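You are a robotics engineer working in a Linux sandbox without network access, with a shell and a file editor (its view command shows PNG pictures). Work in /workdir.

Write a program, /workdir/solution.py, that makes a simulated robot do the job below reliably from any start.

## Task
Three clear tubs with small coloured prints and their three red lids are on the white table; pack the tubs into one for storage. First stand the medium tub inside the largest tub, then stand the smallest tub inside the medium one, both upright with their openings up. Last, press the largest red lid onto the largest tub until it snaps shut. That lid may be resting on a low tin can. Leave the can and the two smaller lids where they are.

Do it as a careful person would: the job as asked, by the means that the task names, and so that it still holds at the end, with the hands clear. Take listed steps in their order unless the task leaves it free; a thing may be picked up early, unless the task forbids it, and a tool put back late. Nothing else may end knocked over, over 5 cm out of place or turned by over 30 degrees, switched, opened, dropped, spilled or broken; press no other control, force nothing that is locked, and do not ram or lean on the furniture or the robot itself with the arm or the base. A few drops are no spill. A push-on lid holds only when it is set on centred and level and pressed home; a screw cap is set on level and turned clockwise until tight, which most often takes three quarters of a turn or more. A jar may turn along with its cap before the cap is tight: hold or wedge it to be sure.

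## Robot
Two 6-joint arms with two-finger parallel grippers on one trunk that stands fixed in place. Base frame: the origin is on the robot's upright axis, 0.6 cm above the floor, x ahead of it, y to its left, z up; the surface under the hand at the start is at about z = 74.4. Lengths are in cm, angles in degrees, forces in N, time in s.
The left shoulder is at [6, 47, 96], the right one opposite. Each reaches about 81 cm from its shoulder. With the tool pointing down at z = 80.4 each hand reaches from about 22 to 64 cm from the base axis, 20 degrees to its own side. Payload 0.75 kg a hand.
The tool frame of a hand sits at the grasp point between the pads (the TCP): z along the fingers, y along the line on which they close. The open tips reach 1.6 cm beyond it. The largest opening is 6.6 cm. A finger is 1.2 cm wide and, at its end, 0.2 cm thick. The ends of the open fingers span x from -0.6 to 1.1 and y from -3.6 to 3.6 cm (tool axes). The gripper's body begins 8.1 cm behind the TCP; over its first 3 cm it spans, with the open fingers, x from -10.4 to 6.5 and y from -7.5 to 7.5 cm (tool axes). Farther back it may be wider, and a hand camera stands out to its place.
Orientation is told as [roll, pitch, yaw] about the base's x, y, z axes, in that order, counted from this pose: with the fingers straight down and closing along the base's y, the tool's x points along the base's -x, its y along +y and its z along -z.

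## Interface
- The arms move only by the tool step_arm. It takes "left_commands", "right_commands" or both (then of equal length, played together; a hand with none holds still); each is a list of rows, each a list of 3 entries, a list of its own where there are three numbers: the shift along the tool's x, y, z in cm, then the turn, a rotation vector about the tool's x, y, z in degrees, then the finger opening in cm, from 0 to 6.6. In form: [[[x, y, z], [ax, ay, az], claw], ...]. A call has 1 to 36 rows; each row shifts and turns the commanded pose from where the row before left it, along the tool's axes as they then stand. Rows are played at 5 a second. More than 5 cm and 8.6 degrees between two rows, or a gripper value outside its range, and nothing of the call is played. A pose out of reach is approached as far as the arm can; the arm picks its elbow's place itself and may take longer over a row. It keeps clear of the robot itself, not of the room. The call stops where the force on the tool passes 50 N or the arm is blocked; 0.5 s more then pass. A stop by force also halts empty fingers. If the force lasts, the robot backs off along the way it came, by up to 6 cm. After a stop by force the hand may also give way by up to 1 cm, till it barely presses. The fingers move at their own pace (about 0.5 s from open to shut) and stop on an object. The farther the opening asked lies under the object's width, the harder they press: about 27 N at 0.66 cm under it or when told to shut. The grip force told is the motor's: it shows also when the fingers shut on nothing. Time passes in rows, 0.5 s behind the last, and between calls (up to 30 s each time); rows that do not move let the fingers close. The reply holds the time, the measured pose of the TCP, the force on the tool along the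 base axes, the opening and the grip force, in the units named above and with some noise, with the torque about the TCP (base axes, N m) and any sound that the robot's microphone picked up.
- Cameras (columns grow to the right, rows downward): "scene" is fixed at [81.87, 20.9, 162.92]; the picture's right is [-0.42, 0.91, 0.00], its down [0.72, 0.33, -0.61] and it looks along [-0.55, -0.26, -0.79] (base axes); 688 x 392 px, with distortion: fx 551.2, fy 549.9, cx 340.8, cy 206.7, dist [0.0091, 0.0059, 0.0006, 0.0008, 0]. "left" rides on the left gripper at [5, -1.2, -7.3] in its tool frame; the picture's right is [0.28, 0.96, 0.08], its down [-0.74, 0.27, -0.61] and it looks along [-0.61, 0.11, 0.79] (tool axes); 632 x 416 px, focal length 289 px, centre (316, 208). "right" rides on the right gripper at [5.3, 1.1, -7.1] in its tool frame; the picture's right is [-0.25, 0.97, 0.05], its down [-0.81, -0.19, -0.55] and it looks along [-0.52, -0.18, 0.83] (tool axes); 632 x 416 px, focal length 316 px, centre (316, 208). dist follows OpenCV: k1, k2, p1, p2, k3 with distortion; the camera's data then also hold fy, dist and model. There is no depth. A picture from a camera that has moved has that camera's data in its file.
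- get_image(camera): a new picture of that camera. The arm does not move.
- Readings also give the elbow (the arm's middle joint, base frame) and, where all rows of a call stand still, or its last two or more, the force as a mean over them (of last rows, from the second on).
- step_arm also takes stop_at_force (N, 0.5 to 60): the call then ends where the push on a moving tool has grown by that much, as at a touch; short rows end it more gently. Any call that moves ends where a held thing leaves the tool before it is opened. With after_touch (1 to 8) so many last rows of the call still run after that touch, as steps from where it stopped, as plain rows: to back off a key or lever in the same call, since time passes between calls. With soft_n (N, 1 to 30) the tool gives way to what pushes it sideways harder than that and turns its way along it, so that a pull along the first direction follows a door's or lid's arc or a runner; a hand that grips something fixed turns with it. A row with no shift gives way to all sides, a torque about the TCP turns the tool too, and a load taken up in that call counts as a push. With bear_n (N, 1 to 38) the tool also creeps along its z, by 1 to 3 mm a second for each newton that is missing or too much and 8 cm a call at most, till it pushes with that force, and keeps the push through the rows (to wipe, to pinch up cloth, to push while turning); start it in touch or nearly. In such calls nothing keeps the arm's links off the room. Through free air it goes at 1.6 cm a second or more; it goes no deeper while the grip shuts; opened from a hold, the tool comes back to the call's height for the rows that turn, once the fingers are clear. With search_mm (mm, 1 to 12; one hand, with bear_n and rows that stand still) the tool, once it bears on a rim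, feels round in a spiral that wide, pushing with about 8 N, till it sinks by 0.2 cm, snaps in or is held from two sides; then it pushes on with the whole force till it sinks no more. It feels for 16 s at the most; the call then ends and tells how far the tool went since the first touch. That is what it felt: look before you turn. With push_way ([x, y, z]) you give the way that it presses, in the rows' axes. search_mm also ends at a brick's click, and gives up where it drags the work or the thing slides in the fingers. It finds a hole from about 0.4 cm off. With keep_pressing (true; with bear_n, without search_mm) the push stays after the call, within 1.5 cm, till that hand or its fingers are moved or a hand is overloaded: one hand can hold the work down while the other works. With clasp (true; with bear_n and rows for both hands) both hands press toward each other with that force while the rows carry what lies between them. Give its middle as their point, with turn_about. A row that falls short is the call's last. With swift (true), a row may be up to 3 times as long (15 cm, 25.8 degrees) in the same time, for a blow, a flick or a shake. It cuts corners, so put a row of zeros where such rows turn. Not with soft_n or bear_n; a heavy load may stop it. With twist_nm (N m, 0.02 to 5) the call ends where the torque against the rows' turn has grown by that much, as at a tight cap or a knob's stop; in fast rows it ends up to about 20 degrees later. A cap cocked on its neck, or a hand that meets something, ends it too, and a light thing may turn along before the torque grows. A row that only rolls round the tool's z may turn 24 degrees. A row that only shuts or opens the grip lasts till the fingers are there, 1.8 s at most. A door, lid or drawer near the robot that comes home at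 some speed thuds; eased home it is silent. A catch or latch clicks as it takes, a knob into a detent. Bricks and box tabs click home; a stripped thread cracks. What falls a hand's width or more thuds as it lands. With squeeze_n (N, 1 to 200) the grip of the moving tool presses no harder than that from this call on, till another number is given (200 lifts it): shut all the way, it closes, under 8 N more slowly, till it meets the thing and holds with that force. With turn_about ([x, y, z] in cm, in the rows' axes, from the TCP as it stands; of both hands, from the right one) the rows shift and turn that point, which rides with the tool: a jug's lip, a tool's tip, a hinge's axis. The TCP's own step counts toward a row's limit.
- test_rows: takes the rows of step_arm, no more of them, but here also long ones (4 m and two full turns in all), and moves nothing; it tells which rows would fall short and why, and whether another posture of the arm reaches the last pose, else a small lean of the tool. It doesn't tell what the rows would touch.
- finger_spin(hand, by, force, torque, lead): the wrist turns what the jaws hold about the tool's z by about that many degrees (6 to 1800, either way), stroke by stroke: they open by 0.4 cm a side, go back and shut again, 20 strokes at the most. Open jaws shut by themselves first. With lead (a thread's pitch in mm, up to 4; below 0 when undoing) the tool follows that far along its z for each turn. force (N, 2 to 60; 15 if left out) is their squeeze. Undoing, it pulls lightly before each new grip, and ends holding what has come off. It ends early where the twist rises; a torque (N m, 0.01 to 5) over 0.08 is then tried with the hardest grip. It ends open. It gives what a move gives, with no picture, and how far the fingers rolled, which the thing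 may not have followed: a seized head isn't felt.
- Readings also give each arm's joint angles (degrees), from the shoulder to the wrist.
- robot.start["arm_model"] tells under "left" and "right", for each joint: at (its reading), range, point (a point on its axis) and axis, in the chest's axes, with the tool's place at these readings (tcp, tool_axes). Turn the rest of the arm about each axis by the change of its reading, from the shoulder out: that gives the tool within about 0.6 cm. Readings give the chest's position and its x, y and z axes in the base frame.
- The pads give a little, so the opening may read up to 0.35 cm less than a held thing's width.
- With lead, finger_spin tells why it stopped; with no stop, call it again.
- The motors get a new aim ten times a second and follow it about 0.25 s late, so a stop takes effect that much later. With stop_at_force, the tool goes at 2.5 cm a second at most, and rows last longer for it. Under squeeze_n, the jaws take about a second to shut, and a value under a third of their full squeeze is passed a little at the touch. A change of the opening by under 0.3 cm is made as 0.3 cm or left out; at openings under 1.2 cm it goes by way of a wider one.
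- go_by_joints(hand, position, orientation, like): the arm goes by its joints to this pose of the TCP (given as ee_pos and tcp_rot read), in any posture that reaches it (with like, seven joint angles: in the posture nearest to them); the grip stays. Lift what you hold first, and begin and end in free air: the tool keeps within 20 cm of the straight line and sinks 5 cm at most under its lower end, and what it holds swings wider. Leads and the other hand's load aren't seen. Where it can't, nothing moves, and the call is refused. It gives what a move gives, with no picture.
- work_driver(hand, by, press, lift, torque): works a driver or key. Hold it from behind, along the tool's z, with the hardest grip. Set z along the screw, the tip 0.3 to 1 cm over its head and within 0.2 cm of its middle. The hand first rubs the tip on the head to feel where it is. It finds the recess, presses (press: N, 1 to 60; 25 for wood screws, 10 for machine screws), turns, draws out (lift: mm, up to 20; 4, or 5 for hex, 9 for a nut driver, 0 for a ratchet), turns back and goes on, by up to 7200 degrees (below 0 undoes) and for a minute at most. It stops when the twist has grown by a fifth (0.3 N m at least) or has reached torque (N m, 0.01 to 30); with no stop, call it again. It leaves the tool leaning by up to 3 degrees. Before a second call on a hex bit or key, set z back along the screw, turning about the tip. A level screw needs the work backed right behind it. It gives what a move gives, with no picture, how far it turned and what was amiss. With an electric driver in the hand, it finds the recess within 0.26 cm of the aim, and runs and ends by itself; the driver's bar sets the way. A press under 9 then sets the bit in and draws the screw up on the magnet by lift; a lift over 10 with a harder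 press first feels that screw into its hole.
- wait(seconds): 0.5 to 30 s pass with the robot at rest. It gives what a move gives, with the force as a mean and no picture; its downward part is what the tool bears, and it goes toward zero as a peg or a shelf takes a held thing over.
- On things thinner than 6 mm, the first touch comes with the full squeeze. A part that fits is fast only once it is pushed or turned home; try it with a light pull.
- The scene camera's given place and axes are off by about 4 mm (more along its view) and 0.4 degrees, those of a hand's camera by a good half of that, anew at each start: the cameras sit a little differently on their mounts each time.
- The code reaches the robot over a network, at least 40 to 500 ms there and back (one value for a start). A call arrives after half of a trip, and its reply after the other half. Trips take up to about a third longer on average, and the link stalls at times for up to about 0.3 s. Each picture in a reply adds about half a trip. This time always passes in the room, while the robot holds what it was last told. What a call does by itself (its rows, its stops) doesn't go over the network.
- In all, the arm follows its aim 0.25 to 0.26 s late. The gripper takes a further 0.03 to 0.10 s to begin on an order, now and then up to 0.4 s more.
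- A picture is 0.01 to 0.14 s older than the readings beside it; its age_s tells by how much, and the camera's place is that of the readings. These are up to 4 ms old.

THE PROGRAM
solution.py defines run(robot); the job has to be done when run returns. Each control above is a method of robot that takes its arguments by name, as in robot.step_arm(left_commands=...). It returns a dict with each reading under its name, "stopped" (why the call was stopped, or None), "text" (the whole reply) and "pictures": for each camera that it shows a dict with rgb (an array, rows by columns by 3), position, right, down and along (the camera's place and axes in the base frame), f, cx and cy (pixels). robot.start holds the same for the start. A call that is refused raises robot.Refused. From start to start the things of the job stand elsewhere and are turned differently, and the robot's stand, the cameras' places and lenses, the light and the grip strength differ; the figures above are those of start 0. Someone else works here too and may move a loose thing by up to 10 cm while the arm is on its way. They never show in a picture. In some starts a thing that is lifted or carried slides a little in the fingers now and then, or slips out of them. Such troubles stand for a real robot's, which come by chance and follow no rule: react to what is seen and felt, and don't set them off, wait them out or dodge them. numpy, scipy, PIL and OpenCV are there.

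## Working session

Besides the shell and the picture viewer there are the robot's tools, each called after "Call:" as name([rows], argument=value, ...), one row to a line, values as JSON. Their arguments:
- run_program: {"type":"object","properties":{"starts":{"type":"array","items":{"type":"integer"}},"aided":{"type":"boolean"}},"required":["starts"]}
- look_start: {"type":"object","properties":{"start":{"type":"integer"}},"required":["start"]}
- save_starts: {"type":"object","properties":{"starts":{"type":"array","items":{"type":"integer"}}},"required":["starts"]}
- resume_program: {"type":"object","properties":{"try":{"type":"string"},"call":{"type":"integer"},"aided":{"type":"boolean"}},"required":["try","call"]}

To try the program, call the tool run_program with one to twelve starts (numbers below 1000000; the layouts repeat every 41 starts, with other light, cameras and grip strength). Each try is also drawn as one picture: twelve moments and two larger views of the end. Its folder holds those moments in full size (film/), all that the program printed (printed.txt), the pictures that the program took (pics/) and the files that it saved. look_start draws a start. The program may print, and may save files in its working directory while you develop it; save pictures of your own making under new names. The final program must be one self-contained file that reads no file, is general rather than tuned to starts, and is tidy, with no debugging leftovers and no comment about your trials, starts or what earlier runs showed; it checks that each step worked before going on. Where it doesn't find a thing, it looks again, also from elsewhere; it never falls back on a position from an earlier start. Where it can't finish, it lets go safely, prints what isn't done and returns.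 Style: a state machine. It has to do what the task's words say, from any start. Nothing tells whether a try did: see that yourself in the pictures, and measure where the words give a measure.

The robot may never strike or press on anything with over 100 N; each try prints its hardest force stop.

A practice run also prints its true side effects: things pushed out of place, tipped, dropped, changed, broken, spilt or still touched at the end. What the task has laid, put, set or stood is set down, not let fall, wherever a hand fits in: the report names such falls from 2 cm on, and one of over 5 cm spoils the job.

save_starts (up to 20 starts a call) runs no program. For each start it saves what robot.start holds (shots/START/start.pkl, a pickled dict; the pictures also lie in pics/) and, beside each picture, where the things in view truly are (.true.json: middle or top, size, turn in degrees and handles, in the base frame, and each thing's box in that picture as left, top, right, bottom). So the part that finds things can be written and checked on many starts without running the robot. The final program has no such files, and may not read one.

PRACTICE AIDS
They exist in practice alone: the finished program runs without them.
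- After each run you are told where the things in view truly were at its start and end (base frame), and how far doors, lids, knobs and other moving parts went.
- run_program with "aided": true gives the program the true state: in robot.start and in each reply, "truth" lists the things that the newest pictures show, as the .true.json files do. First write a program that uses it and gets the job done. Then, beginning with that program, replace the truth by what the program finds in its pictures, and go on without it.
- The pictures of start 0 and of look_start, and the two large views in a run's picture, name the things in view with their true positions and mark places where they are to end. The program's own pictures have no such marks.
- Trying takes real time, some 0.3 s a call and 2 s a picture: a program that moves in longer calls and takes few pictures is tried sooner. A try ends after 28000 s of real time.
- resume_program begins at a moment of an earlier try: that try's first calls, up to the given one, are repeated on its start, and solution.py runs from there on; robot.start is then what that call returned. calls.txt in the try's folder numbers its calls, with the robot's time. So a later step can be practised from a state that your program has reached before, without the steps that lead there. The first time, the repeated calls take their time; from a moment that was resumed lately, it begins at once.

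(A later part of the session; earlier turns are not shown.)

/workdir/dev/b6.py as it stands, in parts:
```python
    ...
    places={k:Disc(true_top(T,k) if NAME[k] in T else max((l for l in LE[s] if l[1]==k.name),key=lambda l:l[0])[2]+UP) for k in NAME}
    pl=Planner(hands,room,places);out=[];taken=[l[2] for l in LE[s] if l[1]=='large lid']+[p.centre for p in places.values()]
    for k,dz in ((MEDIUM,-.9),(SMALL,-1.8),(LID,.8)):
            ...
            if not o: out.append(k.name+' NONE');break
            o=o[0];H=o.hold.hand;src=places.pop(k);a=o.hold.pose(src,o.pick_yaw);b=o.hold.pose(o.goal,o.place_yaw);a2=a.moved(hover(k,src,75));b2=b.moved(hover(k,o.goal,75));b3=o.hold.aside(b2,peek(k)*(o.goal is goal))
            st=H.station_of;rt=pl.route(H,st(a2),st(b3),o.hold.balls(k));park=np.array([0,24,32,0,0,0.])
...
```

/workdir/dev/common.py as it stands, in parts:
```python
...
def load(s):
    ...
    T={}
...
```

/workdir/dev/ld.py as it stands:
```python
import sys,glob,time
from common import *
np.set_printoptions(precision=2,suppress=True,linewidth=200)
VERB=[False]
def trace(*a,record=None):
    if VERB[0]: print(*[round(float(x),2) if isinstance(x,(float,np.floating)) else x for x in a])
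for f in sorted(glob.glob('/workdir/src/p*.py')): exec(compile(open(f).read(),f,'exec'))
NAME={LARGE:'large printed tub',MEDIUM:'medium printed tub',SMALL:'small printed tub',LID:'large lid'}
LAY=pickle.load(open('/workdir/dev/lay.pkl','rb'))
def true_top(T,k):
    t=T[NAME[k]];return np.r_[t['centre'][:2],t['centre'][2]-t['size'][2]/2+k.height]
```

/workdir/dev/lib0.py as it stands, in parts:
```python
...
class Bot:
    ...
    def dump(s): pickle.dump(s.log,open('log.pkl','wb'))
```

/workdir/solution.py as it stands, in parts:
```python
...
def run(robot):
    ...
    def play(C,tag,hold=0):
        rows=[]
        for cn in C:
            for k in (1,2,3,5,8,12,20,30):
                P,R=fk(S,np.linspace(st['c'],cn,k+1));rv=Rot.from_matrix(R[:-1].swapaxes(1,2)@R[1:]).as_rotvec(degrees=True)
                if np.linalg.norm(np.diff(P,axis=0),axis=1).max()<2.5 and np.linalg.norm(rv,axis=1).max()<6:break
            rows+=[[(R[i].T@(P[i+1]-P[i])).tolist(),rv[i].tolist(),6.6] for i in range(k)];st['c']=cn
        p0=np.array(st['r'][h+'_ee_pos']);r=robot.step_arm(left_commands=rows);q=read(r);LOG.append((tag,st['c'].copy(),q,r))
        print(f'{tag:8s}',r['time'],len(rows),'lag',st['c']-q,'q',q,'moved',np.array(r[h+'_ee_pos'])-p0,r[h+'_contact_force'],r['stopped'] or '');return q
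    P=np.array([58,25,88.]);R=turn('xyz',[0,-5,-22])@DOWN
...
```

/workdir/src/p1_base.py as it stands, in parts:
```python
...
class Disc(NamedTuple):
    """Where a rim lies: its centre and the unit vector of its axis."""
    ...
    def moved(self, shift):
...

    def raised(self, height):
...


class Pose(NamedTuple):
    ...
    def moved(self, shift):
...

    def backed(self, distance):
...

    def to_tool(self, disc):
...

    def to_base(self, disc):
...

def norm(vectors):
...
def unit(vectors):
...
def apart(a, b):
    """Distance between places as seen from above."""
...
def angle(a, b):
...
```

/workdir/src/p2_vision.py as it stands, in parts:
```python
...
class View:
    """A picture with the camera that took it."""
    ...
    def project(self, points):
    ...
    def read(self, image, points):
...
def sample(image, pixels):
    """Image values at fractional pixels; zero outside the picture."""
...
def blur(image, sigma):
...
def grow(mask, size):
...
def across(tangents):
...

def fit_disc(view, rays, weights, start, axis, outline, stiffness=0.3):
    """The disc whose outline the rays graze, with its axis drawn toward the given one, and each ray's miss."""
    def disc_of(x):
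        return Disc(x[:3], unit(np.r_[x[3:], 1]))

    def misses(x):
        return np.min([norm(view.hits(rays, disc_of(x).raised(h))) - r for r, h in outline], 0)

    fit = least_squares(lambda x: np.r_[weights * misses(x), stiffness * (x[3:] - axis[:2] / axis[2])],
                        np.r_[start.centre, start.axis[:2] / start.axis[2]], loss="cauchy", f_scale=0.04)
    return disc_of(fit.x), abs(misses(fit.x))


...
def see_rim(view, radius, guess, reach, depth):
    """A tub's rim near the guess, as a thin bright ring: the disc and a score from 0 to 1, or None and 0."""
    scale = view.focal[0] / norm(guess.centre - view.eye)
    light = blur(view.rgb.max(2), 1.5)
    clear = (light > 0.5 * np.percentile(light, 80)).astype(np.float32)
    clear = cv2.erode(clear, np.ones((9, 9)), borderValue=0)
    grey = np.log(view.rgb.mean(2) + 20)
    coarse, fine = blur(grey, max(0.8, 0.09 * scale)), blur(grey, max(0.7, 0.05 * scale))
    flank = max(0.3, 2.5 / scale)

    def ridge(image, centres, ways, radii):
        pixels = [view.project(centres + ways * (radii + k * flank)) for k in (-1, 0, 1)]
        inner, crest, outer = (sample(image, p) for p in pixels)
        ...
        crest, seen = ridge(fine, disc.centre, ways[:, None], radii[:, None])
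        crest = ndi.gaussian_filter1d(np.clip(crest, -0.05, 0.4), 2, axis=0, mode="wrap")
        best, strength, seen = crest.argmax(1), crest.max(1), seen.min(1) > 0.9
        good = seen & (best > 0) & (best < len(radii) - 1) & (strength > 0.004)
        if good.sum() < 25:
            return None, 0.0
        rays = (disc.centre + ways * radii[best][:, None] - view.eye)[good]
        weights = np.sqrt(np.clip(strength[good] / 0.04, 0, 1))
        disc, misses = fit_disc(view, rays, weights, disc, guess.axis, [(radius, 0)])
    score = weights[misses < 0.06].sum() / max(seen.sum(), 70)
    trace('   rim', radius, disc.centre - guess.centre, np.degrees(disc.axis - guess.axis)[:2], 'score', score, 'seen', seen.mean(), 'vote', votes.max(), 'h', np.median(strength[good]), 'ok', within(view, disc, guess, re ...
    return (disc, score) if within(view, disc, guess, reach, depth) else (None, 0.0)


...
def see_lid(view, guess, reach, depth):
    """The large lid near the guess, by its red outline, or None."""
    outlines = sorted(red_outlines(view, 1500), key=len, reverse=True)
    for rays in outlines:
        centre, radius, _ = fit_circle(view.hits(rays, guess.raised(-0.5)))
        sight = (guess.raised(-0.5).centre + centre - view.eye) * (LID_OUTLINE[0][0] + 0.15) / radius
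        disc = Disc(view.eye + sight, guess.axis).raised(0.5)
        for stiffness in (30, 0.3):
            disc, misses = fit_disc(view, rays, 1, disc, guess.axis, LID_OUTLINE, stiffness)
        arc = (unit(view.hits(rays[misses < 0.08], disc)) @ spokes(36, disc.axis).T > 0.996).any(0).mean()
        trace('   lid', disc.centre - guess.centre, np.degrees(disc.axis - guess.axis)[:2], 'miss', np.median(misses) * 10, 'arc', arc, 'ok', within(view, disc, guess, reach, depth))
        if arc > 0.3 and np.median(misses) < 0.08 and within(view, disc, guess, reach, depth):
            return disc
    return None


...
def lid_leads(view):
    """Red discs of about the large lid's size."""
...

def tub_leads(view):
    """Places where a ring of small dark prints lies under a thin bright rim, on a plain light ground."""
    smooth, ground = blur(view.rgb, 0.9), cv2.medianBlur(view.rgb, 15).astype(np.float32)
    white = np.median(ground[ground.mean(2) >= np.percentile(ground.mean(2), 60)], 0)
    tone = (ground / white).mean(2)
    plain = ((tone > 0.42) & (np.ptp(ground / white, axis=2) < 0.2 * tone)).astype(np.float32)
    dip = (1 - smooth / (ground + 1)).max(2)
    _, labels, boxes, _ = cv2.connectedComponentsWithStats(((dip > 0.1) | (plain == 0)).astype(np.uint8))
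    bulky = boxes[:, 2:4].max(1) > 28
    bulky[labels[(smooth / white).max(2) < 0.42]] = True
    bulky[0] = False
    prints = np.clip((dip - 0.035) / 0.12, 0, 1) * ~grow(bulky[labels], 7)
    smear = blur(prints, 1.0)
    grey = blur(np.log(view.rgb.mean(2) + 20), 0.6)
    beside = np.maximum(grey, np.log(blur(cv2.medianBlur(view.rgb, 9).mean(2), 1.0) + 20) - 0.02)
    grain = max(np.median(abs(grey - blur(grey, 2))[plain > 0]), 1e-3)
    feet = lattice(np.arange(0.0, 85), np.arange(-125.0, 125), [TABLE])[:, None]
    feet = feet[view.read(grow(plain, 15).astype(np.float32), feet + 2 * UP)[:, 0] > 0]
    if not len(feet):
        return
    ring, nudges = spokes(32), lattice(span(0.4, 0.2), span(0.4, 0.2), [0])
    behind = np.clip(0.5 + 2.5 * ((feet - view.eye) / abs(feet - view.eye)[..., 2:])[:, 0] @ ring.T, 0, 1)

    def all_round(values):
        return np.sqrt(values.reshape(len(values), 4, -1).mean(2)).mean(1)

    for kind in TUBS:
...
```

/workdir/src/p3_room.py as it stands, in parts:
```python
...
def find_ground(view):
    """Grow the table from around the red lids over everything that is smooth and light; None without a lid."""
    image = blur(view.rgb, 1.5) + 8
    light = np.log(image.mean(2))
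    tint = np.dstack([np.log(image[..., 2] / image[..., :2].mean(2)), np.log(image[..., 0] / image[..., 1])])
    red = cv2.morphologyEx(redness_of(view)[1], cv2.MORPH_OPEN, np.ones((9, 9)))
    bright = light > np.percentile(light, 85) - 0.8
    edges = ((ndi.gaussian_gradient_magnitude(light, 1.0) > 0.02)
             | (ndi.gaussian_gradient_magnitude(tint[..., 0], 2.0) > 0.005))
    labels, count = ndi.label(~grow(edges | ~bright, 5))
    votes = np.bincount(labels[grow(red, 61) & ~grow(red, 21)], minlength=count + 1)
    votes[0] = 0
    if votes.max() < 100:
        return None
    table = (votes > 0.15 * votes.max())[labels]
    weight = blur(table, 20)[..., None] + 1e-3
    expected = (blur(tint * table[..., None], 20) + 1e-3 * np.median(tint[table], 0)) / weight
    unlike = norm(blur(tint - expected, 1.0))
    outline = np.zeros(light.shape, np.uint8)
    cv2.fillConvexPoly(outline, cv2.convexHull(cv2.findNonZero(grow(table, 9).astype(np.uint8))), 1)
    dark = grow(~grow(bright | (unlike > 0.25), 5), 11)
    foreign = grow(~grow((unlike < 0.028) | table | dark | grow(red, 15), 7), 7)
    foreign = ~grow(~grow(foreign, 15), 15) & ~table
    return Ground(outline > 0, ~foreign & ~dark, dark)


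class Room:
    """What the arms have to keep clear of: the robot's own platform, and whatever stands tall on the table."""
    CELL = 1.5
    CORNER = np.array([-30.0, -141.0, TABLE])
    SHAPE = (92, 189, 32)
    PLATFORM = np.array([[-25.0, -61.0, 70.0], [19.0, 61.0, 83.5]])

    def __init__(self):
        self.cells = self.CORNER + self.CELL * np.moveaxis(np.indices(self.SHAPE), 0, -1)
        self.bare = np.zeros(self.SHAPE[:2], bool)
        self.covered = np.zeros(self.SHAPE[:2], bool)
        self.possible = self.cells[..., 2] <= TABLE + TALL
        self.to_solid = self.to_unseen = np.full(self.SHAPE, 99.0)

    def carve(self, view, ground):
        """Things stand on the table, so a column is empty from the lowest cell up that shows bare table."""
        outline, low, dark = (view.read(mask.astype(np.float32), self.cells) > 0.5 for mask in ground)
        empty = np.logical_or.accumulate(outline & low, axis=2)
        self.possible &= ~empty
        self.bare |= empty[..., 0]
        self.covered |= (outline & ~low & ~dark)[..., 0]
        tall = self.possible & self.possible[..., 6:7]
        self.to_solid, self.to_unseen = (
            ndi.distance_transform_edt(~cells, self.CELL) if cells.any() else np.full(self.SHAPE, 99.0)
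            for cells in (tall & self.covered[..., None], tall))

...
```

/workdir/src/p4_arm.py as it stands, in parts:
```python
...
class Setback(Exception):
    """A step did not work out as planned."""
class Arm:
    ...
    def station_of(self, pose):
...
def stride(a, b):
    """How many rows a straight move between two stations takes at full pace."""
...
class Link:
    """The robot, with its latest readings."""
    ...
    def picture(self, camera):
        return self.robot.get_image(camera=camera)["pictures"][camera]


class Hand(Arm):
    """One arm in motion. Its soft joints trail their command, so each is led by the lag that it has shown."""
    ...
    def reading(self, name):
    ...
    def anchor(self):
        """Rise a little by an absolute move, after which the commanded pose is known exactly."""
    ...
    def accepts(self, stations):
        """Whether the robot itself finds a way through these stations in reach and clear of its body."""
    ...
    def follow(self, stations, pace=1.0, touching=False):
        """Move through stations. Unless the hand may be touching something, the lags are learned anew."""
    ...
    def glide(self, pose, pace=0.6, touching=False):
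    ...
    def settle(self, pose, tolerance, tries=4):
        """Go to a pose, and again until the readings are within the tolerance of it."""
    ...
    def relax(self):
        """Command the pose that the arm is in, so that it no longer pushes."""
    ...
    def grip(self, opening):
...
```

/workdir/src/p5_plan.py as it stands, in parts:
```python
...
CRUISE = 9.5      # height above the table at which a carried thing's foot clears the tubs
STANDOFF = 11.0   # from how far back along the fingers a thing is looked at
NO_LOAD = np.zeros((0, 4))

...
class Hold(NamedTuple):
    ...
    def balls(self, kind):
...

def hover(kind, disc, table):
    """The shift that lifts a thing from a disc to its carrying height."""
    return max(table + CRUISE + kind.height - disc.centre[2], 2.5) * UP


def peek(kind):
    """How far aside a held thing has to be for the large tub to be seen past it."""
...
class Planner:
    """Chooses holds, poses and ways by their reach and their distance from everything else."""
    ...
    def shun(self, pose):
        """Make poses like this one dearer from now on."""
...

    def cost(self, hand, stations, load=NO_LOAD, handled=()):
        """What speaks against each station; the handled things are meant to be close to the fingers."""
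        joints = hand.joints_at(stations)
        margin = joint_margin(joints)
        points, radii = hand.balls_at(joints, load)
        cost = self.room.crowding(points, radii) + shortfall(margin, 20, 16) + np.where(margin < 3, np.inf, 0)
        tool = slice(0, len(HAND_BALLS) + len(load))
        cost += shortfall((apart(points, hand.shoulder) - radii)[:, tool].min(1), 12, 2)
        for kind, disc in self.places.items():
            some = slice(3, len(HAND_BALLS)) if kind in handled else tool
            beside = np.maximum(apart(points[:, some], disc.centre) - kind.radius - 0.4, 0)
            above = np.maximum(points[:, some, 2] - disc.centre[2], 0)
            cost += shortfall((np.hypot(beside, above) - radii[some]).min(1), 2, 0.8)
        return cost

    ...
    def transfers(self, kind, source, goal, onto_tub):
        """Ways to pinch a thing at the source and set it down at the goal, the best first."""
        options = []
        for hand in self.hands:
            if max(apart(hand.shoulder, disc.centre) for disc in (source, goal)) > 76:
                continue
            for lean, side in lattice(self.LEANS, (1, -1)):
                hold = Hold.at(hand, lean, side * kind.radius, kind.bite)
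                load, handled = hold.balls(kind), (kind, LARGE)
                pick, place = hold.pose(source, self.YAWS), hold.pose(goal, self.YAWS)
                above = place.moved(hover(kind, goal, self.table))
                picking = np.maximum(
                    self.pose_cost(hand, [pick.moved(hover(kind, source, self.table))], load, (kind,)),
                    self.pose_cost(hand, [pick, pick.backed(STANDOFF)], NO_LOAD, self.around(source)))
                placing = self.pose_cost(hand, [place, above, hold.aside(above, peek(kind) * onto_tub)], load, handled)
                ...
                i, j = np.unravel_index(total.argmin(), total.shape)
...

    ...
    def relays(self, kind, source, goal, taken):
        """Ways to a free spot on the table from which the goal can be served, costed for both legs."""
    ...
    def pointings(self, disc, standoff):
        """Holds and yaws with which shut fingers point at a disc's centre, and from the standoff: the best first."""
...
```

View /workdir/dev/t.png

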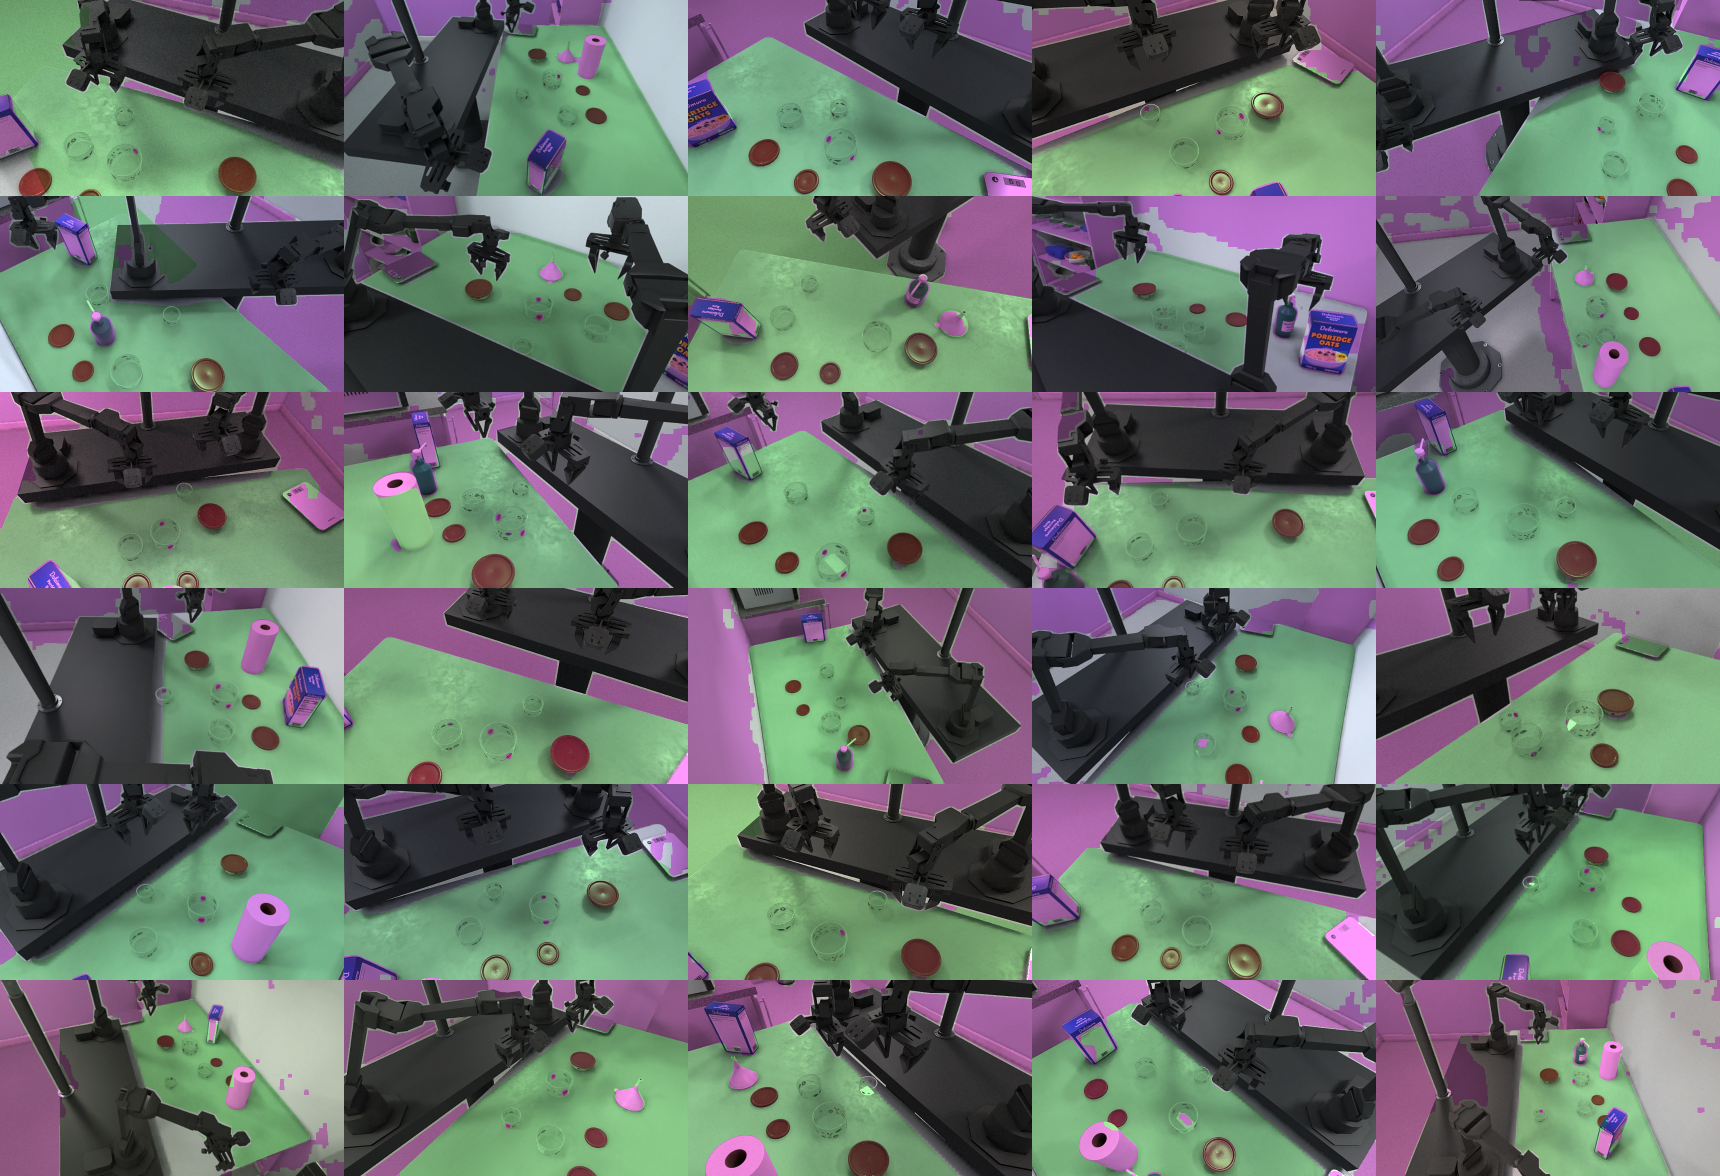

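```bash
cd /workdir/dev; python3 - <<'E'
from ld import *
for k in (4,30,24,19,9,34,8):
    print(k,{n.replace(' printed',''):(t['centre'][:2],t['yaw']) if t['size'][2]>8 else t['centre'][:2] for n,t in LAY[k].items()})
# platform edges: fit over all pictures
V=[View(load(s)[0]['pictures']['scene']) for s in range(120)];G=[np.log(blur(v.rgb.mean(2),1)+10) for v in V]
def sc(P,Q):
    t=0
    for v,g in zip(V,G):
        u=v.project(np.linspace(P,Q,60));n=across(u[-1]-u[0])*3;a,b=sample(g,u+n),sample(g,u-n);t+=(abs(a-b)*(a>2)*(b>2)).clip(0,.8).mean()
    return t
print('front',np.arange(15,22,.5))
for z in np.arange(76,86,.5): print(z,np.array([sc([x,-50,z],[x,50,z]) for x in np.arange(15,22,.5)]).round().astype(int))
E
```

```text
4 {'medium tub': [60.6, 20.0], 'small tub': [43.8, 27.4], 'large tub': [43.4, 49.8], 'large lid': [24.3, 42.8], 'can of tuna': [24.3, 42.8], 'porridge oats box': ([41.9, 76.4], -144.0), 'small lid': [67.2, 50.1]}
30 {'medium tub': [52.3, -36.0], 'small tub': [26.7, -16.1], 'large tub': [43.6, -5.7], 'large lid': [55.6, 23.6], 'can of tuna': [55.6, 23.6], 'small lid': [64.1, -17.7], 'porridge oats box': ([52.6, -55.8], -81.0), 'medium lid': [65.3, -34.8]}
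24 {'medium tub': [53.7, -21.6], 'small tub': [24.2, -9.6], 'large tub': [46.7, 5.2], 'large lid': [43.5, 22.5], 'can of tuna': [43.5, 22.5], 'porridge oats box': ([44.9, -51.4], -64.0), 'small lid': [66.5, 2.4], 'medium lid': [68.4, -16.3], 'washing-up liquid': ([60.2, -47.9], 126.0), 'kitchen roll': ([76.5, -30.6], -171.0)}
19 {'medium tub': [50.5, -16.0], 'small tub': [40.1, -14.7], 'large tub': [56.5, 2.1], 'large lid': [58.3, 16.8], 'can of tuna': [58.3, 16.8]}
9 {'medium tub': [73.7, 46.7], 'small tub': [65.7, 38.5], 'large tub': [60.1, 58.3], 'funnel': ([41.5, 73.9], 83.0)}
34 {'medium tub': [47.8, -10.9], 'small tub': [24.0, -4.9], 'large tub': [43.1, 12.8], 'large lid': [45.7, 29.2], 'kitchen roll': ([62.8, 29.1], -116.0), 'can of tuna': [45.7, 29.2], 'small lid': [60.8, 0.2], 'medium lid': [62.2, -19.8]}
8 {'medium tub': [34.6, -11.1], 'small tub': [21.8, -11.8], 'large tub': [34.6, 4.7], 'porridge oats box': ([47.1, -57.0], -71.0), 'large lid': [47.9, 29.6], 'washing-up liquid': ([57.3, -40.7], -43.0), 'can of tuna': [47.9, 29.6], 'small lid': [52.0, -0.9], 'medium lid': [54.7, -20.5]}
front [15.  15.5 16.  16.5 17.  17.5 18.  18.5 19.  19.5 20.  20.5 21.  21.5]
76.0 [20 29 36 39 38 35 31 29 26 24 23 23 25 26]
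76.5 [14 21 31 38 40 39 35 30 28 26 25 23 24 26]
77.0 [10 15 23 32 39 41 39 34 29 28 26 24 24 26]
77.5 [10 11 16 25 34 41 41 38 34 30 28 25 25 26]
78.0 [12 10 11 18 28 37 42 40 38 34 29 27 28 27]
78.5 [15 11  9 13 20 30 39 41 41 38 33 30 29 28]
79.0 [18 14 10 10 15 22 32 41 42 41 38 34 31 28]
79.5 [23 18 13 10 11 17 25 36 42 42 42 39 32 29]
80.0 [27 22 16 12 10 13 20 28 38 43 44 41 35 30]
80.5 [29 27 22 16 11 11 16 23 32 41 43 42 37 32]
81.0 [27 29 27 21 15 12 15 20 27 34 40 39 39 35]
81.5 [23 28 30 27 20 15 15 18 23 28 32 37 38 37]
82.0 [18 24 30 31 27 22 18 18 20 22 26 32 36 37]
82.5 [14 19 25 31 33 30 25 19 17 17 21 26 32 36]
83.0 [12 15 20 27 35 37 32 22 16 14 17 22 27 33]
83.5 [11 12 16 23 33 39 36 26 18 15 15 18 22 28]
84.0 [11 12 14 20 29 35 36 30 23 18 15 16 19 23]
84.5 [11 12 14 19 24 28 32 32 28 23 18 16 16 20]
85.0 [11 13 16 18 19 22 27 31 31 27 22 18 16 17]
85.5 [13 14 16 16 16 18 22 27 30 30 27 22 18 16]
```

```bash
cd /workdir/src; python3 - <<'E'
def sub(f,*pairs):
    s=open(f).read()
    for a,b in pairs:
        assert s.count(a)>=1,(f,a)
        s=s.replace(a,b)
    open(f,'w').write(s)
sub('p3_room.py',
("    table = (votes > 0.15 * votes.max())[labels]\n",
"""    colour = np.median(tint[labels == votes.argmax()], 0)
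    table = np.isin(labels, [i for i in np.flatnonzero(votes > 0.15 * votes.max())
                             if norm(np.median(tint[labels == i], 0) - colour) < 0.025])
"""),
("1e-3 * np.median(tint[table], 0)","1e-3 * colour"),
("[19.0, 61.0, 83.5]","[17.5, 60.5, 83.5]"),
("        tall = self.possible & self.possible[..., 6:7]\n",
'''
    def measure(self, places):
        """Work out the distances to what is tall, which the things of the job are not."""
        tall = self.possible & self.possible[..., 6:7]
        for kind, disc in places.items():
            tall &= apart(self.cells, disc.centre) > kind.radius + 2
'''))
sub('p2_vision.py',
('''def fit_disc(view, rays, weights, start, axis, outline, stiffness=0.3):
    """The disc whose outline the rays graze, with its axis drawn toward the given one, and each ray's miss."""
''','''def fit_disc(view, rays, weights, outline, start, guess, depth):
    """The disc whose outline the rays graze, and each ray's miss.

    The smaller the depth by which the guess may be off, the more the disc keeps the guess's height and axis.
    """
'''),
('''    fit = least_squares(lambda x: np.r_[weights * misses(x), stiffness * (x[3:] - axis[:2] / axis[2])],
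                        np.r_[start.centre, start.axis[:2] / start.axis[2]], loss="cauchy", f_scale=0.04)
''','''    def residuals(x):
        miss = weights * misses(x) / 0.04
        return np.r_[0.04 * np.sign(miss) * np.sqrt(np.log1p(miss ** 2)),
                     0.16 / depth * (x[:3] - guess.centre) @ guess.axis,
                     1.2 / depth * (x[3:] - guess.axis[:2] / guess.axis[2])]

    fit = least_squares(residuals, np.r_[start.centre, start.axis[:2] / start.axis[2]], x_scale=[1, 1, 1, 0.2, 0.2])
'''),
("fit_disc(view, rays, weights, disc, guess.axis, [(radius, 0)])","fit_disc(view, rays, weights, [(radius, 0)], disc, guess, depth)"),
('''        for stiffness in (30, 0.3):
            disc, misses = fit_disc(view, rays, 1, disc, guess.axis, LID_OUTLINE, stiffness)
''','''        for freedom in (0.2, 2.0):
            disc, misses = fit_disc(view, rays, 1, LID_OUTLINE, disc, disc, freedom)
'''),
("light = blur(view.rgb.max(2), 1.5)\n    clear","light = blur(view.rgb[..., 1], 1.5)\n    clear"))
sub('p5_plan.py',
("NO_LOAD = np.zeros((0, 4))","SPREAD = np.array([[0.3, 2, 0.3, 1.3], [0.3, -2, 0.3, 1.3], [0.3, 2.5, -3, 2.3], [0.3, -2.5, -3, 2.3]])  # open fingers"),
("NO_LOAD","SPREAD"),
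('''def hover(kind, disc, table):
    """The shift that lifts a thing from a disc to its carrying height."""
    return max(table + CRUISE + kind.height - disc.centre[2], 2.5) * UP


''',''),
("    def cost(self",'''    def hover(self, kind, disc):
        """The shift from a disc straight up to a thing's carrying height."""
        return max(self.table + CRUISE + kind.height - disc.centre[2], 2.5) * UP

    def lift(self, kind, disc):
        """The shift that takes a thing up from a disc, and away from the platform if that is close."""
        away = (disc.centre - np.clip(disc.centre, *Room.PLATFORM)) * [1, 1, 0]
        return self.hover(kind, disc) + unit(away) * max(kind.radius + 4 - norm(away), 0)

    def cost(self'''),
("hover(kind, goal, self.table)","self.hover(kind, goal)"),
("hover(kind, source, self.table)","self.lift(kind, source)"))
sub('../dev/b6.py',("NO_LOAD","SPREAD"),("hover(k,src,75)","pl.lift(k,src)"),("hover(k,o.goal,75)","pl.hover(k,o.goal)"),("pl=Planner(","room.measure(places);pl=Planner("))
E
cat > ../dev/ed.py <<'E'
def sub(f,*pairs):
    f=f if '/' in f else '/workdir/src/'+f
    s=open(f).read()
    for a,b in pairs:
        assert s.count(a)>=1,(f,a)
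        s=s.replace(a,b)
    open(f,'w').write(s)
def block(f,a,b,new):
    f=f if '/' in f else '/workdir/src/'+f
    s=open(f).read();i=s.index(a);j=s.index(b,i+1);open(f,'w').write(s[:i]+new+s[j:])
E
cat > p6_job.py <<'E'
# ------------------------------------------------------------------------------------------------
# The job
# ------------------------------------------------------------------------------------------------

PARKED = np.array([0.0, 24, 32, 0, 0, 0])  # station: drawn in, and higher than anything on the table
NESTED = {MEDIUM: FLOOR + MEDIUM.height - LARGE.height,  # where each rim ends, counted from the large tub's
          SMALL: 2 * FLOOR + SMALL.height - LARGE.height,
          LID: LID_RESTING}
PATIENCE = 16  # setbacks after which the job is given up


class Job:
    """The state machine. Each state is a method that returns the next one; a Setback leads to recover.

    begin > survey (> search) > plan > approach > grasp > carry, and from there
      with a tub:          nest > inspect > plan
      with the lid:        lay_lid > seat_lid > press > finish
      for the other hand:  put_down > plan
    """

    def __init__(self, robot):
        self.link = Link(robot)
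        self.hands = [Hand(self.link, side) for side in ("left", "right")]
        self.room = Room()
        self.places = {}  # kind: where it was last seen lying
        self.planner = Planner(self.hands, self.room, self.places)
        self.todo = [MEDIUM, SMALL, LID]
        self.leads, self.doubts = [], []
        self.hand = self.hands[0]  # the one at work
        self.transfer = self.hold = self.source = self.inner = None
        self.snapped = False

    def run(self):
        state, setbacks = self.begin, 0
        while state:
            trace('STATE', state.__name__, self.link.reply['time'])
            try:
                state = state()
            except (Setback, self.link.robot.Refused) as setback:
                print(f"{state.__name__}: {setback}")
                trace('SETBACK', state.__name__, str(setback))
                setbacks += 1
                state = self.recover if setbacks < PATIENCE else self.give_up if setbacks < PATIENCE + 3 else None
        self.report()

    def report(self):
        steps = {MEDIUM: "the medium tub is not in the large one", SMALL: "the small tub is not in the medium one",
                 LID: "the large lid is not snapped on"}
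        print("Not done: " + "; ".join(steps[kind] for kind in self.todo) if self.todo
              else "Done: the tubs are nested and the lid is snapped on.")

    @property
    def kind(self):
        return self.todo[0]

    # -- moving and looking --

    def travel(self, hand, station, load=SPREAD):
        route = self.planner.route(hand, hand.station, station, load)
        trace('  route', len(route), station)
        hand.follow(route)

    def park(self, but=None):
        for hand in self.hands:
            if hand is not but and stride(hand.station, PARKED) > 1:
                self.travel(hand, PARKED)

    def reach_out(self, hand, pose):
        """Bring an empty hand to a pose with its fingers open, the other hand being out of the way."""
        self.park(but=hand)
        self.hand, hand.opening = hand, FINGERS_OPEN
        self.travel(hand, hand.station_of(pose))

    def point_at(self, disc, standoff):
        """Bring the better hand to point at a disc from a standoff; gives its hold and yaw."""
        for hold, yaw in self.planner.pointings(disc, standoff)[:4]:
            pose = hold.pose(disc, yaw).backed(standoff)
            self.park(but=hold.hand)
            if hold.hand.accepts([hold.hand.station_of(pose)]):
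                self.reach_out(hold.hand, pose)
                return hold, yaw
        raise Setback("no hand gets there")

    def look(self, kind, reach, depth, view=None):
        """Measure a thing anew with the camera of the hand at work."""
        guess = self.places.pop(kind)
        disc = see(view or self.hand.view(), kind, guess, reach, depth)
        if disc is None:
            self.doubts.append((kind, guess.centre))
            self.planner.shun(self.hand.pose)
            raise Setback(f"the {kind.name} is not seen where it was")
        self.places[kind] = disc
        trace('  saw', kind.name, disc.centre, np.degrees(disc.axis[:2]), TRUE(kind))
        return disc

    def check_hold(self, view=None):
        """Make sure that the thing is still between the fingers, and measure how it lies there now."""
        if self.hand.reading("width") < 0.1:
            raise Setback(f"the {self.kind.name} is not in the fingers")
        pose = self.hand.pose
        disc = see(view or self.hand.view(), self.kind, pose.to_base(self.hold.disc), 1.2, 1.2)
        trace('  held', None if disc is None else (pose.to_tool(disc).centre - self.transfer.hold.disc.centre, np.degrees(pose.to_tool(disc).axis - self.transfer.hold.disc.axis)), TRUE(self.kind))
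        if disc is not None:
            self.hold = self.hold._replace(disc=pose.to_tool(disc))

    def let_go(self, opening):
        """Open the fingers a little and draw them up off the rim."""
        self.hand.grip(opening)
        self.hold = None
        self.hand.glide(self.hand.pose.moved(3.5 * UP), 0.2)

    def take_leads(self, view, ground):
        """Note where a picture from afar suggests the things, and settle those that are still missing."""
        self.leads += [*tub_leads(view, ground), *lid_leads(view)]

    def adopt_leads(self, least):
        """Give each missing thing its best lead that no other thing takes; tells whether the next step can start."""
        def worth(lead):
            return lead.score - 0.3 * sum(k is lead.kind and apart(c, lead.centre) < 3 for k, c in self.doubts)

        for lead in sorted(self.leads, key=worth, reverse=True):
            wanted = lead.kind in (LARGE, *self.todo) and lead.kind not in self.places and worth(lead) > least
            if wanted and all(LID in (kind, lead.kind) or apart(disc.centre, lead.centre) > kind.radius + 2
                              for kind, disc in self.places.items()):
                self.places[lead.kind] = Disc(lead.centre)
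                trace('  lead', lead.kind.name, lead.centre, worth(lead), TRUE(lead.kind))
        self.room.measure(self.places)
        return LARGE in self.places and self.kind in self.places

    # -- states --

    def begin(self):
        for hand in self.hands:
            hand.anchor()
        return self.survey

    def survey(self):
        """Look at the whole table with the arms out of the way."""
        self.park()
        pictures = [self.link.picture("scene")] + [self.link.robot.start["pictures"]["scene"]] * (not self.leads)
        self.leads = []
        for view in map(View, pictures):
            ground = find_ground(view)
            if ground:
                self.room.carve(view, ground)
            self.take_leads(view, ground)
        return self.plan if self.adopt_leads(0.7) else self.search

    def search(self):
        raise Setback("not found")

    def plan(self):
        """Choose the hand, the hold and the goal for the next thing."""
        kind, planner = self.kind, self.planner
        if kind not in self.places or LARGE not in self.places:
            return self.survey
        source, goal = Disc(self.places[kind].centre), Disc(self.places[LARGE].centre).raised(NESTED[kind])
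        options = planner.transfers(kind, source, goal, True)
        if not options or options[0].cost > 4:
            taken = [lead.centre for lead in self.leads if lead.kind is LID] + [d.centre for d in self.places.values()]
            options = sorted(options + planner.relays(kind, source, goal, taken), key=lambda o: o.cost)
        for option in options[:6]:
            hand, pick = option.hold.hand, option.hold.pose(source, option.pick_yaw)
            self.park(but=hand)
            trace('  option', hand.side, option.cost, option.hold.lean, option.hold.disc.centre, hand.station_of(pick), option.goal.centre)
            if hand.accepts([hand.station_of(pose) for pose in (pick.backed(STANDOFF), pick.moved(-0.5 * UP))]):
                self.transfer = option
                return self.approach
        del self.places[kind]
        self.doubts.append((kind, source.centre))
        raise Setback(f"no hand can bring the {kind.name} to the large tub")

    def approach(self):
        """Come down over the thing's rim, looking again at each stage."""
        kind, hold, yaw = self.kind, self.transfer.hold, self.transfer.pick_yaw
        self.reach_out(hold.hand, hold.pose(Disc(self.places[kind].centre), yaw).backed(STANDOFF))
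        disc = self.look(kind, 4.5, 3.7 if kind is LID else 2.0)
        self.hand.glide(hold.pose(disc.raised(2), yaw).backed(5))
        disc = self.look(kind, 1.5, 1.0)
        self.hand.opening = kind.opening
        self.hand.glide(hold.pose(disc.raised(2.5), yaw), 0.4)
        self.source = self.look(kind, 1.0, 0.6)
        return self.grasp

    def grasp(self):
        """Pinch the rim and lift the thing."""
        kind, hand = self.kind, self.hand
        pose = self.transfer.hold.pose(self.source.raised(2.5), self.transfer.pick_yaw).moved(-2.5 * UP)
        if kind is LID:
            hand.glide(pose.moved(-0.2 * UP), 0.15, touching=True)
            hand.relax()
            trace('  touch', hand.pose.place - pose.place, self.look(kind, 1, .6).centre - self.source.centre)
        else:
            self.planner.table = self.source.centre[2] - kind.height
            hand.glide(pose, 0.25, touching=True)
        if hand.pose.place[2] > pose.place[2] + 0.6:
            raise Setback(f"the fingers do not get down over the {kind.name}")
        hand.grip(0.0)
        if not 0.1 < hand.reading("width") < 1.2:
            raise Setback(f"the fingers missed the rim of the {kind.name}")
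        self.hold = self.transfer.hold
        del self.places[kind]
        hand.glide(pose.moved(self.planner.lift(kind, self.source)), 0.5)
        self.check_hold()
        return self.carry

    def carry(self):
        """Take the thing to beside the large tub, or to over its spot on the table."""
        kind, hold, goal = self.kind, self.hold, self.transfer.goal
        above = hold.pose(goal, self.transfer.place_yaw).moved(self.planner.hover(kind, goal))
        onto_tub = apart(goal.centre, self.places[LARGE].centre) < LARGE.radius
        self.travel(self.hand, self.hand.station_of(hold.aside(above, peek(kind) * onto_tub)), hold.balls(kind))
        view = self.hand.view()
        self.check_hold(view)
        if not onto_tub:
            return self.put_down
        self.look(LARGE, 4.5, 2.0, view)
        return self.lay_lid if kind is LID else self.nest

    def put_down(self):
        """Set the thing down at the transfer's goal."""
        goal = self.transfer.goal
        self.hand.glide(self.hold.pose(goal.raised(0.4), self.transfer.place_yaw), 0.3, touching=True)
        self.places[self.kind] = goal
        self.let_go(2.5)
        return self.plan

    def nest(self):
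        """Lower the tub into the large one, off centre by half the room that the outer finger needs."""
        kind, hand, yaw = self.kind, self.hand, self.transfer.place_yaw

        def over(disc, height, aside):
            return self.hold.aside(self.hold.pose(disc.raised(height), yaw), aside)

        entry = kind.height + 1.5
        hand.glide(over(self.places[LARGE], entry, peek(kind) - 1))
        view = hand.view()
        self.check_hold(view)
        mouth = self.look(LARGE, 1.5, 1.0, view)
        if kind is SMALL:
            inner = see(view, MEDIUM, mouth.raised(NESTED[MEDIUM]), 0.9, 0.3)
            mouth = mouth.moved(self.inner) if inner is None else inner.raised(-NESTED[MEDIUM])
        hand.settle(over(mouth, entry, 0.45), 0.3, 2)
        view = hand.view()
        self.check_hold(view)
        trace('  above', TRUE(LARGE), see(view, LARGE, self.places[LARGE], 1, .4))
        top = over(mouth, entry, 0.45)
        drop = entry - NESTED[kind] - 0.25 - 0.012 * abs(self.hold.lean)
        hand.settle(top.moved(-0.7 * UP), 0.3, 2)
        hand.glide(top.moved((2 - drop) * UP), 0.3, touching=True)
        trace('  mid', self.check_hold(), TRUE(LARGE))
        hand.glide(top.moved(-drop * UP), 0.2, touching=True)
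        trace('  low', self.check_hold(), TRUE(LARGE))
        self.let_go(1.1)
        return self.inspect

    def inspect(self):
        """See that the tub stands level on the bottom of the one around it."""
        self.hand.opening = FINGERS_OPEN
        self.hand.glide(self.hand.pose.backed(6.5))
        view = self.hand.view()
        guess = self.look(LARGE, 2.5, 1.0, view).raised(NESTED[self.kind])
        disc = see(view, self.kind, guess, 1.8, 0.6)
        trace('  inside', None if disc is None else (disc.centre - guess.centre, angle(disc.axis, guess.axis)), TRUE(self.kind))
        if disc is None:
            raise Setback(f"the {self.kind.name} is not seen inside the large tub")
        self.inner = (disc.centre - guess.centre) * [1, 1, 0]
        self.todo.pop(0)
        return self.plan

    def lay_lid(self):
        """Bring the lid over the rim, which it hides at the end, and let it settle there."""
        hand, yaw = self.hand, self.transfer.place_yaw
        offsets, centres = [], []
        for aside, depth in ((9.0, 1.0), (6.5, 0.4), (4.5, 0.25), (3, .2)):
            pose = self.hold.pose(self.places[LARGE].raised(2.0), yaw)
            hand.glide(self.hold.aside(pose, aside), 0.3)
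            view = hand.view()
            self.check_hold(view)
            centres.append(self.look(LARGE, 1.0, depth, view).centre)
            offsets.append(apart(hand.pose.place, pose.place))
        rim = Disc(np.polyfit(offsets, centres, 1)[1], self.places[LARGE].axis)
        self.places[LARGE] = rim
        hand.glide(self.hold.pose(rim.raised(1.8), yaw), 0.3)
        hand.settle(self.hold.pose(rim.raised(1.4), yaw), 0.1, 8)
        self.check_hold()
        trace('  before', rim.centre, hand.pose.to_base(self.hold.disc).centre - rim.centre, TRUE(LARGE))
        hand.grip(2.2)
        self.hold, self.places[LID] = None, rim.raised(LID_RESTING)
        return self.seat_lid

    def seat_lid(self):
        rim, lid = self.places[LARGE], self.look(LID, 2, 1.5)
        trace('  SEAT', lid.centre - rim.centre, np.degrees(lid.axis - rim.axis), TRUE(LARGE))
        self.hand.glide(self.hand.pose.moved(4 * UP), 0.3)
        return self.press

    def press(self):
        """Push the lid's middle straight down with shut fingers, harder and harder, until it snaps."""
        hold, yaw = self.point_at(Disc(self.places[LID].centre), 8)
        hand = self.hand
        before = self.look(LID, 3, 2)
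        hand.opening = 0.0
        hand.glide(hold.pose(before.raised(1.5), yaw), 0.4)
        hand.glide(hold.pose(before.raised(-LID.bite), yaw), 0.2, touching=True)
        rest, touch = hand.command, hand.pose
        for force in range(6, 50, 4):
            hand.play([rest + hand.yielding(force)] * 2)
            trace('  press', force, hand.pose.place - touch.place, hand.reading('contact_force'), 'snap' in self.link.reply["text"])
            self.snapped = "snap" in self.link.reply["text"]
            if self.snapped or norm(hand.reading("contact_force")) > 43:
                break
        trace('  pressed', hand.view() and TRUE(LID), TRUE(LARGE))
        hand.play([(rest + hand.command) / 2, rest])
        hand.glide(touch.moved(2 * UP), 0.3)
        hand.opening = FINGERS_OPEN
        hand.glide(hold.pose(before, yaw).backed(8))
        after = self.look(LID, 3, 2)
        trace('  AFTER', after.centre - before.centre, np.degrees(after.axis - before.axis), self.snapped)
        if self.snapped:
            self.todo.pop(0)
        return self.finish

    def finish(self):
        self.park()

    def recover(self):
        """Get the hand clear, setting back what it still holds, and start the step afresh."""
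        hand = self.hand
        if self.hold and hand.reading("width") > 0.1:
            kind, transfer = self.kind, self.transfer
            hand.glide(hand.pose.moved(self.planner.hover(kind, hand.pose.to_base(self.hold.disc))), 0.3)
            self.transfer = transfer._replace(goal=self.source, place_yaw=transfer.pick_yaw)
            above = self.hold.pose(self.source, transfer.pick_yaw).moved(self.planner.lift(kind, self.source))
            self.travel(hand, hand.station_of(above), self.hold.balls(kind))
            return self.put_down
        self.hold = None
        if hand.pose.place[2] < TABLE + 14:
            hand.grip(max(hand.opening, 1.5))
            hand.glide(hand.pose.moved(5 * UP), 0.3)
        return self.plan

    def give_up(self):
        return self.finish


def run(robot):
    Job(robot).run()
E
python3 - <<'E'
import sys; sys.path.insert(0,'/workdir/dev')
from ed import *
sub('p2_vision.py',("def tub_leads(view):","def tub_leads(view, table=None):"),
("    feet = feet[view.read(grow(plain, 15).astype(np.float32), feet + 2 * UP)[:, 0] > 0]\n",
"    area = grow(plain, 15) & (table is None or grow(table.outline, 41))\n    feet = feet[view.read(area.astype(np.float32), feet + 2 * UP)[:, 0] > 0]\n"))
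E
cat > ../dev/dbg.txt <<'E'


# ---- development layer ----
import pickle, traceback
np.set_printoptions(precision=2, suppress=True, linewidth=250)
_LOG, _REC, _T = [], [], {}
def trace(*a, record=None):
    _LOG.append(' '.join(str(round(float(x), 2) if isinstance(x, (float, np.floating)) else x) for x in a).replace('array', '').replace('np.float64', ''))
    if record: _REC.append(record)
def TRUE(kind):
    t = _T.get(kind.name.replace(' tub', ' printed tub'))
    return '' if t is None else f"| true {t['centre'][:2]} {t['centre'][2] - t['size'][2] / 2 + kind.height:.1f} tilt {t['tilt']}"
_see = see
def see(view, kind, guess, reach, depth):
    d = _see(view, kind, guess, reach, depth)
    _REC.append(('see', view.n, kind.name, tuple(guess), reach, depth, d and tuple(d), dict(_T)))
    return d
_vinit = View.__init__
def _vi(s, picture, shift=0.0):
    _vinit(s, picture, shift); s.n = sum(r[0] == 'view' for r in _REC); _REC.append(('view', dict(s.__dict__))); _LOG.append(f'  view {s.n}')
View.__init__ = _vi
class _Proxy:
    def __init__(s, r): s.r = r; s.start = r.start; s.Refused = r.Refused; s.note(r.start)
    def note(s, x):
        for t in x.get('truth') or []: _T[t['name']] = t
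        extra = [l for l in x['text'].split('\n') if not l.startswith(('left_', 'right_', 'chest', 'time', 'every row')) and 'joints allow' not in l]
        if extra and not x.get('pictures'): _LOG.append('  TEXT ' + ' / '.join(extra)[:300])
        return x
    def __getattr__(s, n): return lambda **k: s.note(getattr(s.r, n)(**k))
def run(robot):
    try: MAIN(_Proxy(robot))
    except Exception: _LOG.append(traceback.format_exc()); raise
    finally: open('trace.txt', 'w').write('\n'.join(_LOG) + '\n'); pickle.dump(_REC, open('rec.pkl', 'wb'))
def MAIN(robot): Job(robot).run()
E
cat > ../dev/mk.sh <<'E'
# mk.sh [extra python text]  -> development build
cd /workdir; cat src/p*.py dev/dbg.txt > solution.py; printf '%s\n' "$1" >> solution.py; python3 -c "import solution"
E
sh ../dev/mk.sh 'PATIENCE=3'
```

```text
(no output)
```

Call:
run_program(starts=[10,3], aided=true)

```text
start 10: the program ran to its end; ended at 232 s after 122 calls; force stops 0; side effects: tub large/cap is still touched; picture: runs/013_start10/film.png
truly, at the start (base frame, cm): medium printed tub middle [47.4, -16.1, 77.4], turned 112.0 degrees; tub large top [44.8, -2.1, 74.9], turned -22.0 degrees; small printed tub middle [24.3, 10.6, 76.8], turned -106.0 degrees; tub medium top [47.4, -16.1, 74.9], turned 112.0 degrees; large printed tub middle [44.8, -2.1, 78.0], turned -22.0 degrees; large lid middle [40.1, 18.7, 78.6], turned -88.0 degrees; can of tuna middle [40.1, 18.7, 76.5], turned -88.0 degrees; medium lid middle [61.6, -15.4, 75.1], turned -72.0 degrees; small lid middle [63.2, 2.6, 75.1], turned -37.0 degrees; porridge oats box middle [62.1, -35.4, 85.0], turned 36.0 degrees; kitchen roll middle [73.7, -5.4, 86.1], turned -32.0 degrees
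truly, at the end (base frame, cm): medium printed tub middle [43.9, -1.0, 77.7], turned 101.0 degrees; tub large top [44.5, -1.1, 74.9], turned -40.0 degrees; small printed tub middle [43.6, -0.6, 77.4], turned -149.0 degrees; tub medium top [43.9, -1.0, 75.2], turned 101.0 degrees; large printed tub middle [44.5, -1.1, 78.0], turned -40.0 degrees; large lid middle [30.2, -41.4, 105.9], turned -39.0 degrees; kitchen scale tare button middle [34.9, 58.3, 76.5], slid to -0.0 (shut 0.0, open 0.2); kitchen scale middle [41.6, 66.0, 75.5], turned -73.0 degrees; porridge oats box middle [62.1, -35.4, 85.0], turned 36.0 degrees; can of tuna middle [40.1, 18.7, 76.5], turned -88.0 degrees
truly, parts that move: kitchen scale tare button slides from 0 (shut) to 2 (open) mm: -0 at the start, -0 to -0 on the way, -0 at the end
carry: the left arm stopped in row 18 (left hand): the held thing left the tool; the commanded pose is now the measured one
lay_lid: the large tub is not seen where it was
lay_lid: the large tub is not seen where it was
Not done: the large lid is not snapped on

start 3: the program crashed; ended at 144 s after 102 calls; force stops 0; side effects: tub large/cap is still touched; picture: runs/013_start3/film.png
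truly, at the start (base frame, cm): medium printed tub middle [44.9, -3.7, 76.8], turned 106.0 degrees; tub large top [41.2, 16.0, 74.3], turned 72.0 degrees; small printed tub middle [24.6, -9.4, 76.2], turned -6.0 degrees; tub medium top [44.9, -3.7, 74.3], turned 106.0 degrees; large printed tub middle [41.2, 16.0, 77.4], turned 72.0 degrees; large lid middle [39.6, 32.8, 78.0], turned -114.0 degrees; can of tuna middle [39.6, 32.8, 75.9], turned -114.0 degrees; small lid middle [57.5, 3.6, 74.5], turned -140.0 degrees; medium lid middle [60.3, -12.6, 74.5], turned -122.0 degrees
truly, at the end (base frame, cm): medium printed tub middle [43.0, 16.1, 77.1], turned 87.0 degrees; large printed tub middle [42.8, 16.4, 77.4], turned 69.0 degrees; large lid middle [42.7, 16.6, 81.0], turned -136.0 degrees; can of tuna middle [39.6, 32.8, 75.9], turned -114.0 degrees; small lid middle [57.5, 3.6, 74.5], turned -140.0 degrees; porridge oats box middle [74.3, 7.1, 84.9], turned 172.0 degrees; medium lid middle [60.3, -12.6, 74.5], turned -122.0 degrees
truly, parts that move: kitchen scale tare button slides from 0 (shut) to 2 (open) mm: -0 at the start, -0 to -0 on the way, -0 at the end
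approach: the small tub is not seen where it was
Traceback (most recent call last):
  File "solution.py", line 1252, in run
    try: MAIN(_Proxy(robot))
         ~~~~^^^^^^^^^^^^^^^
  File "solution.py", line 1255, in MAIN
    def MAIN(robot): Job(robot).run()
                     ~~~~~~~~~~~~~~^^
  File "solution.py", line 911, in run
    state = state()
  File "solution.py", line 1181, in press
    hand.play([rest + hand.yielding(force)] * 2)
                      ^^^^^^^^^^^^^
AttributeError: 'Hand' object has no attribute 'yielding'. Did you mean: 'reading'?
```

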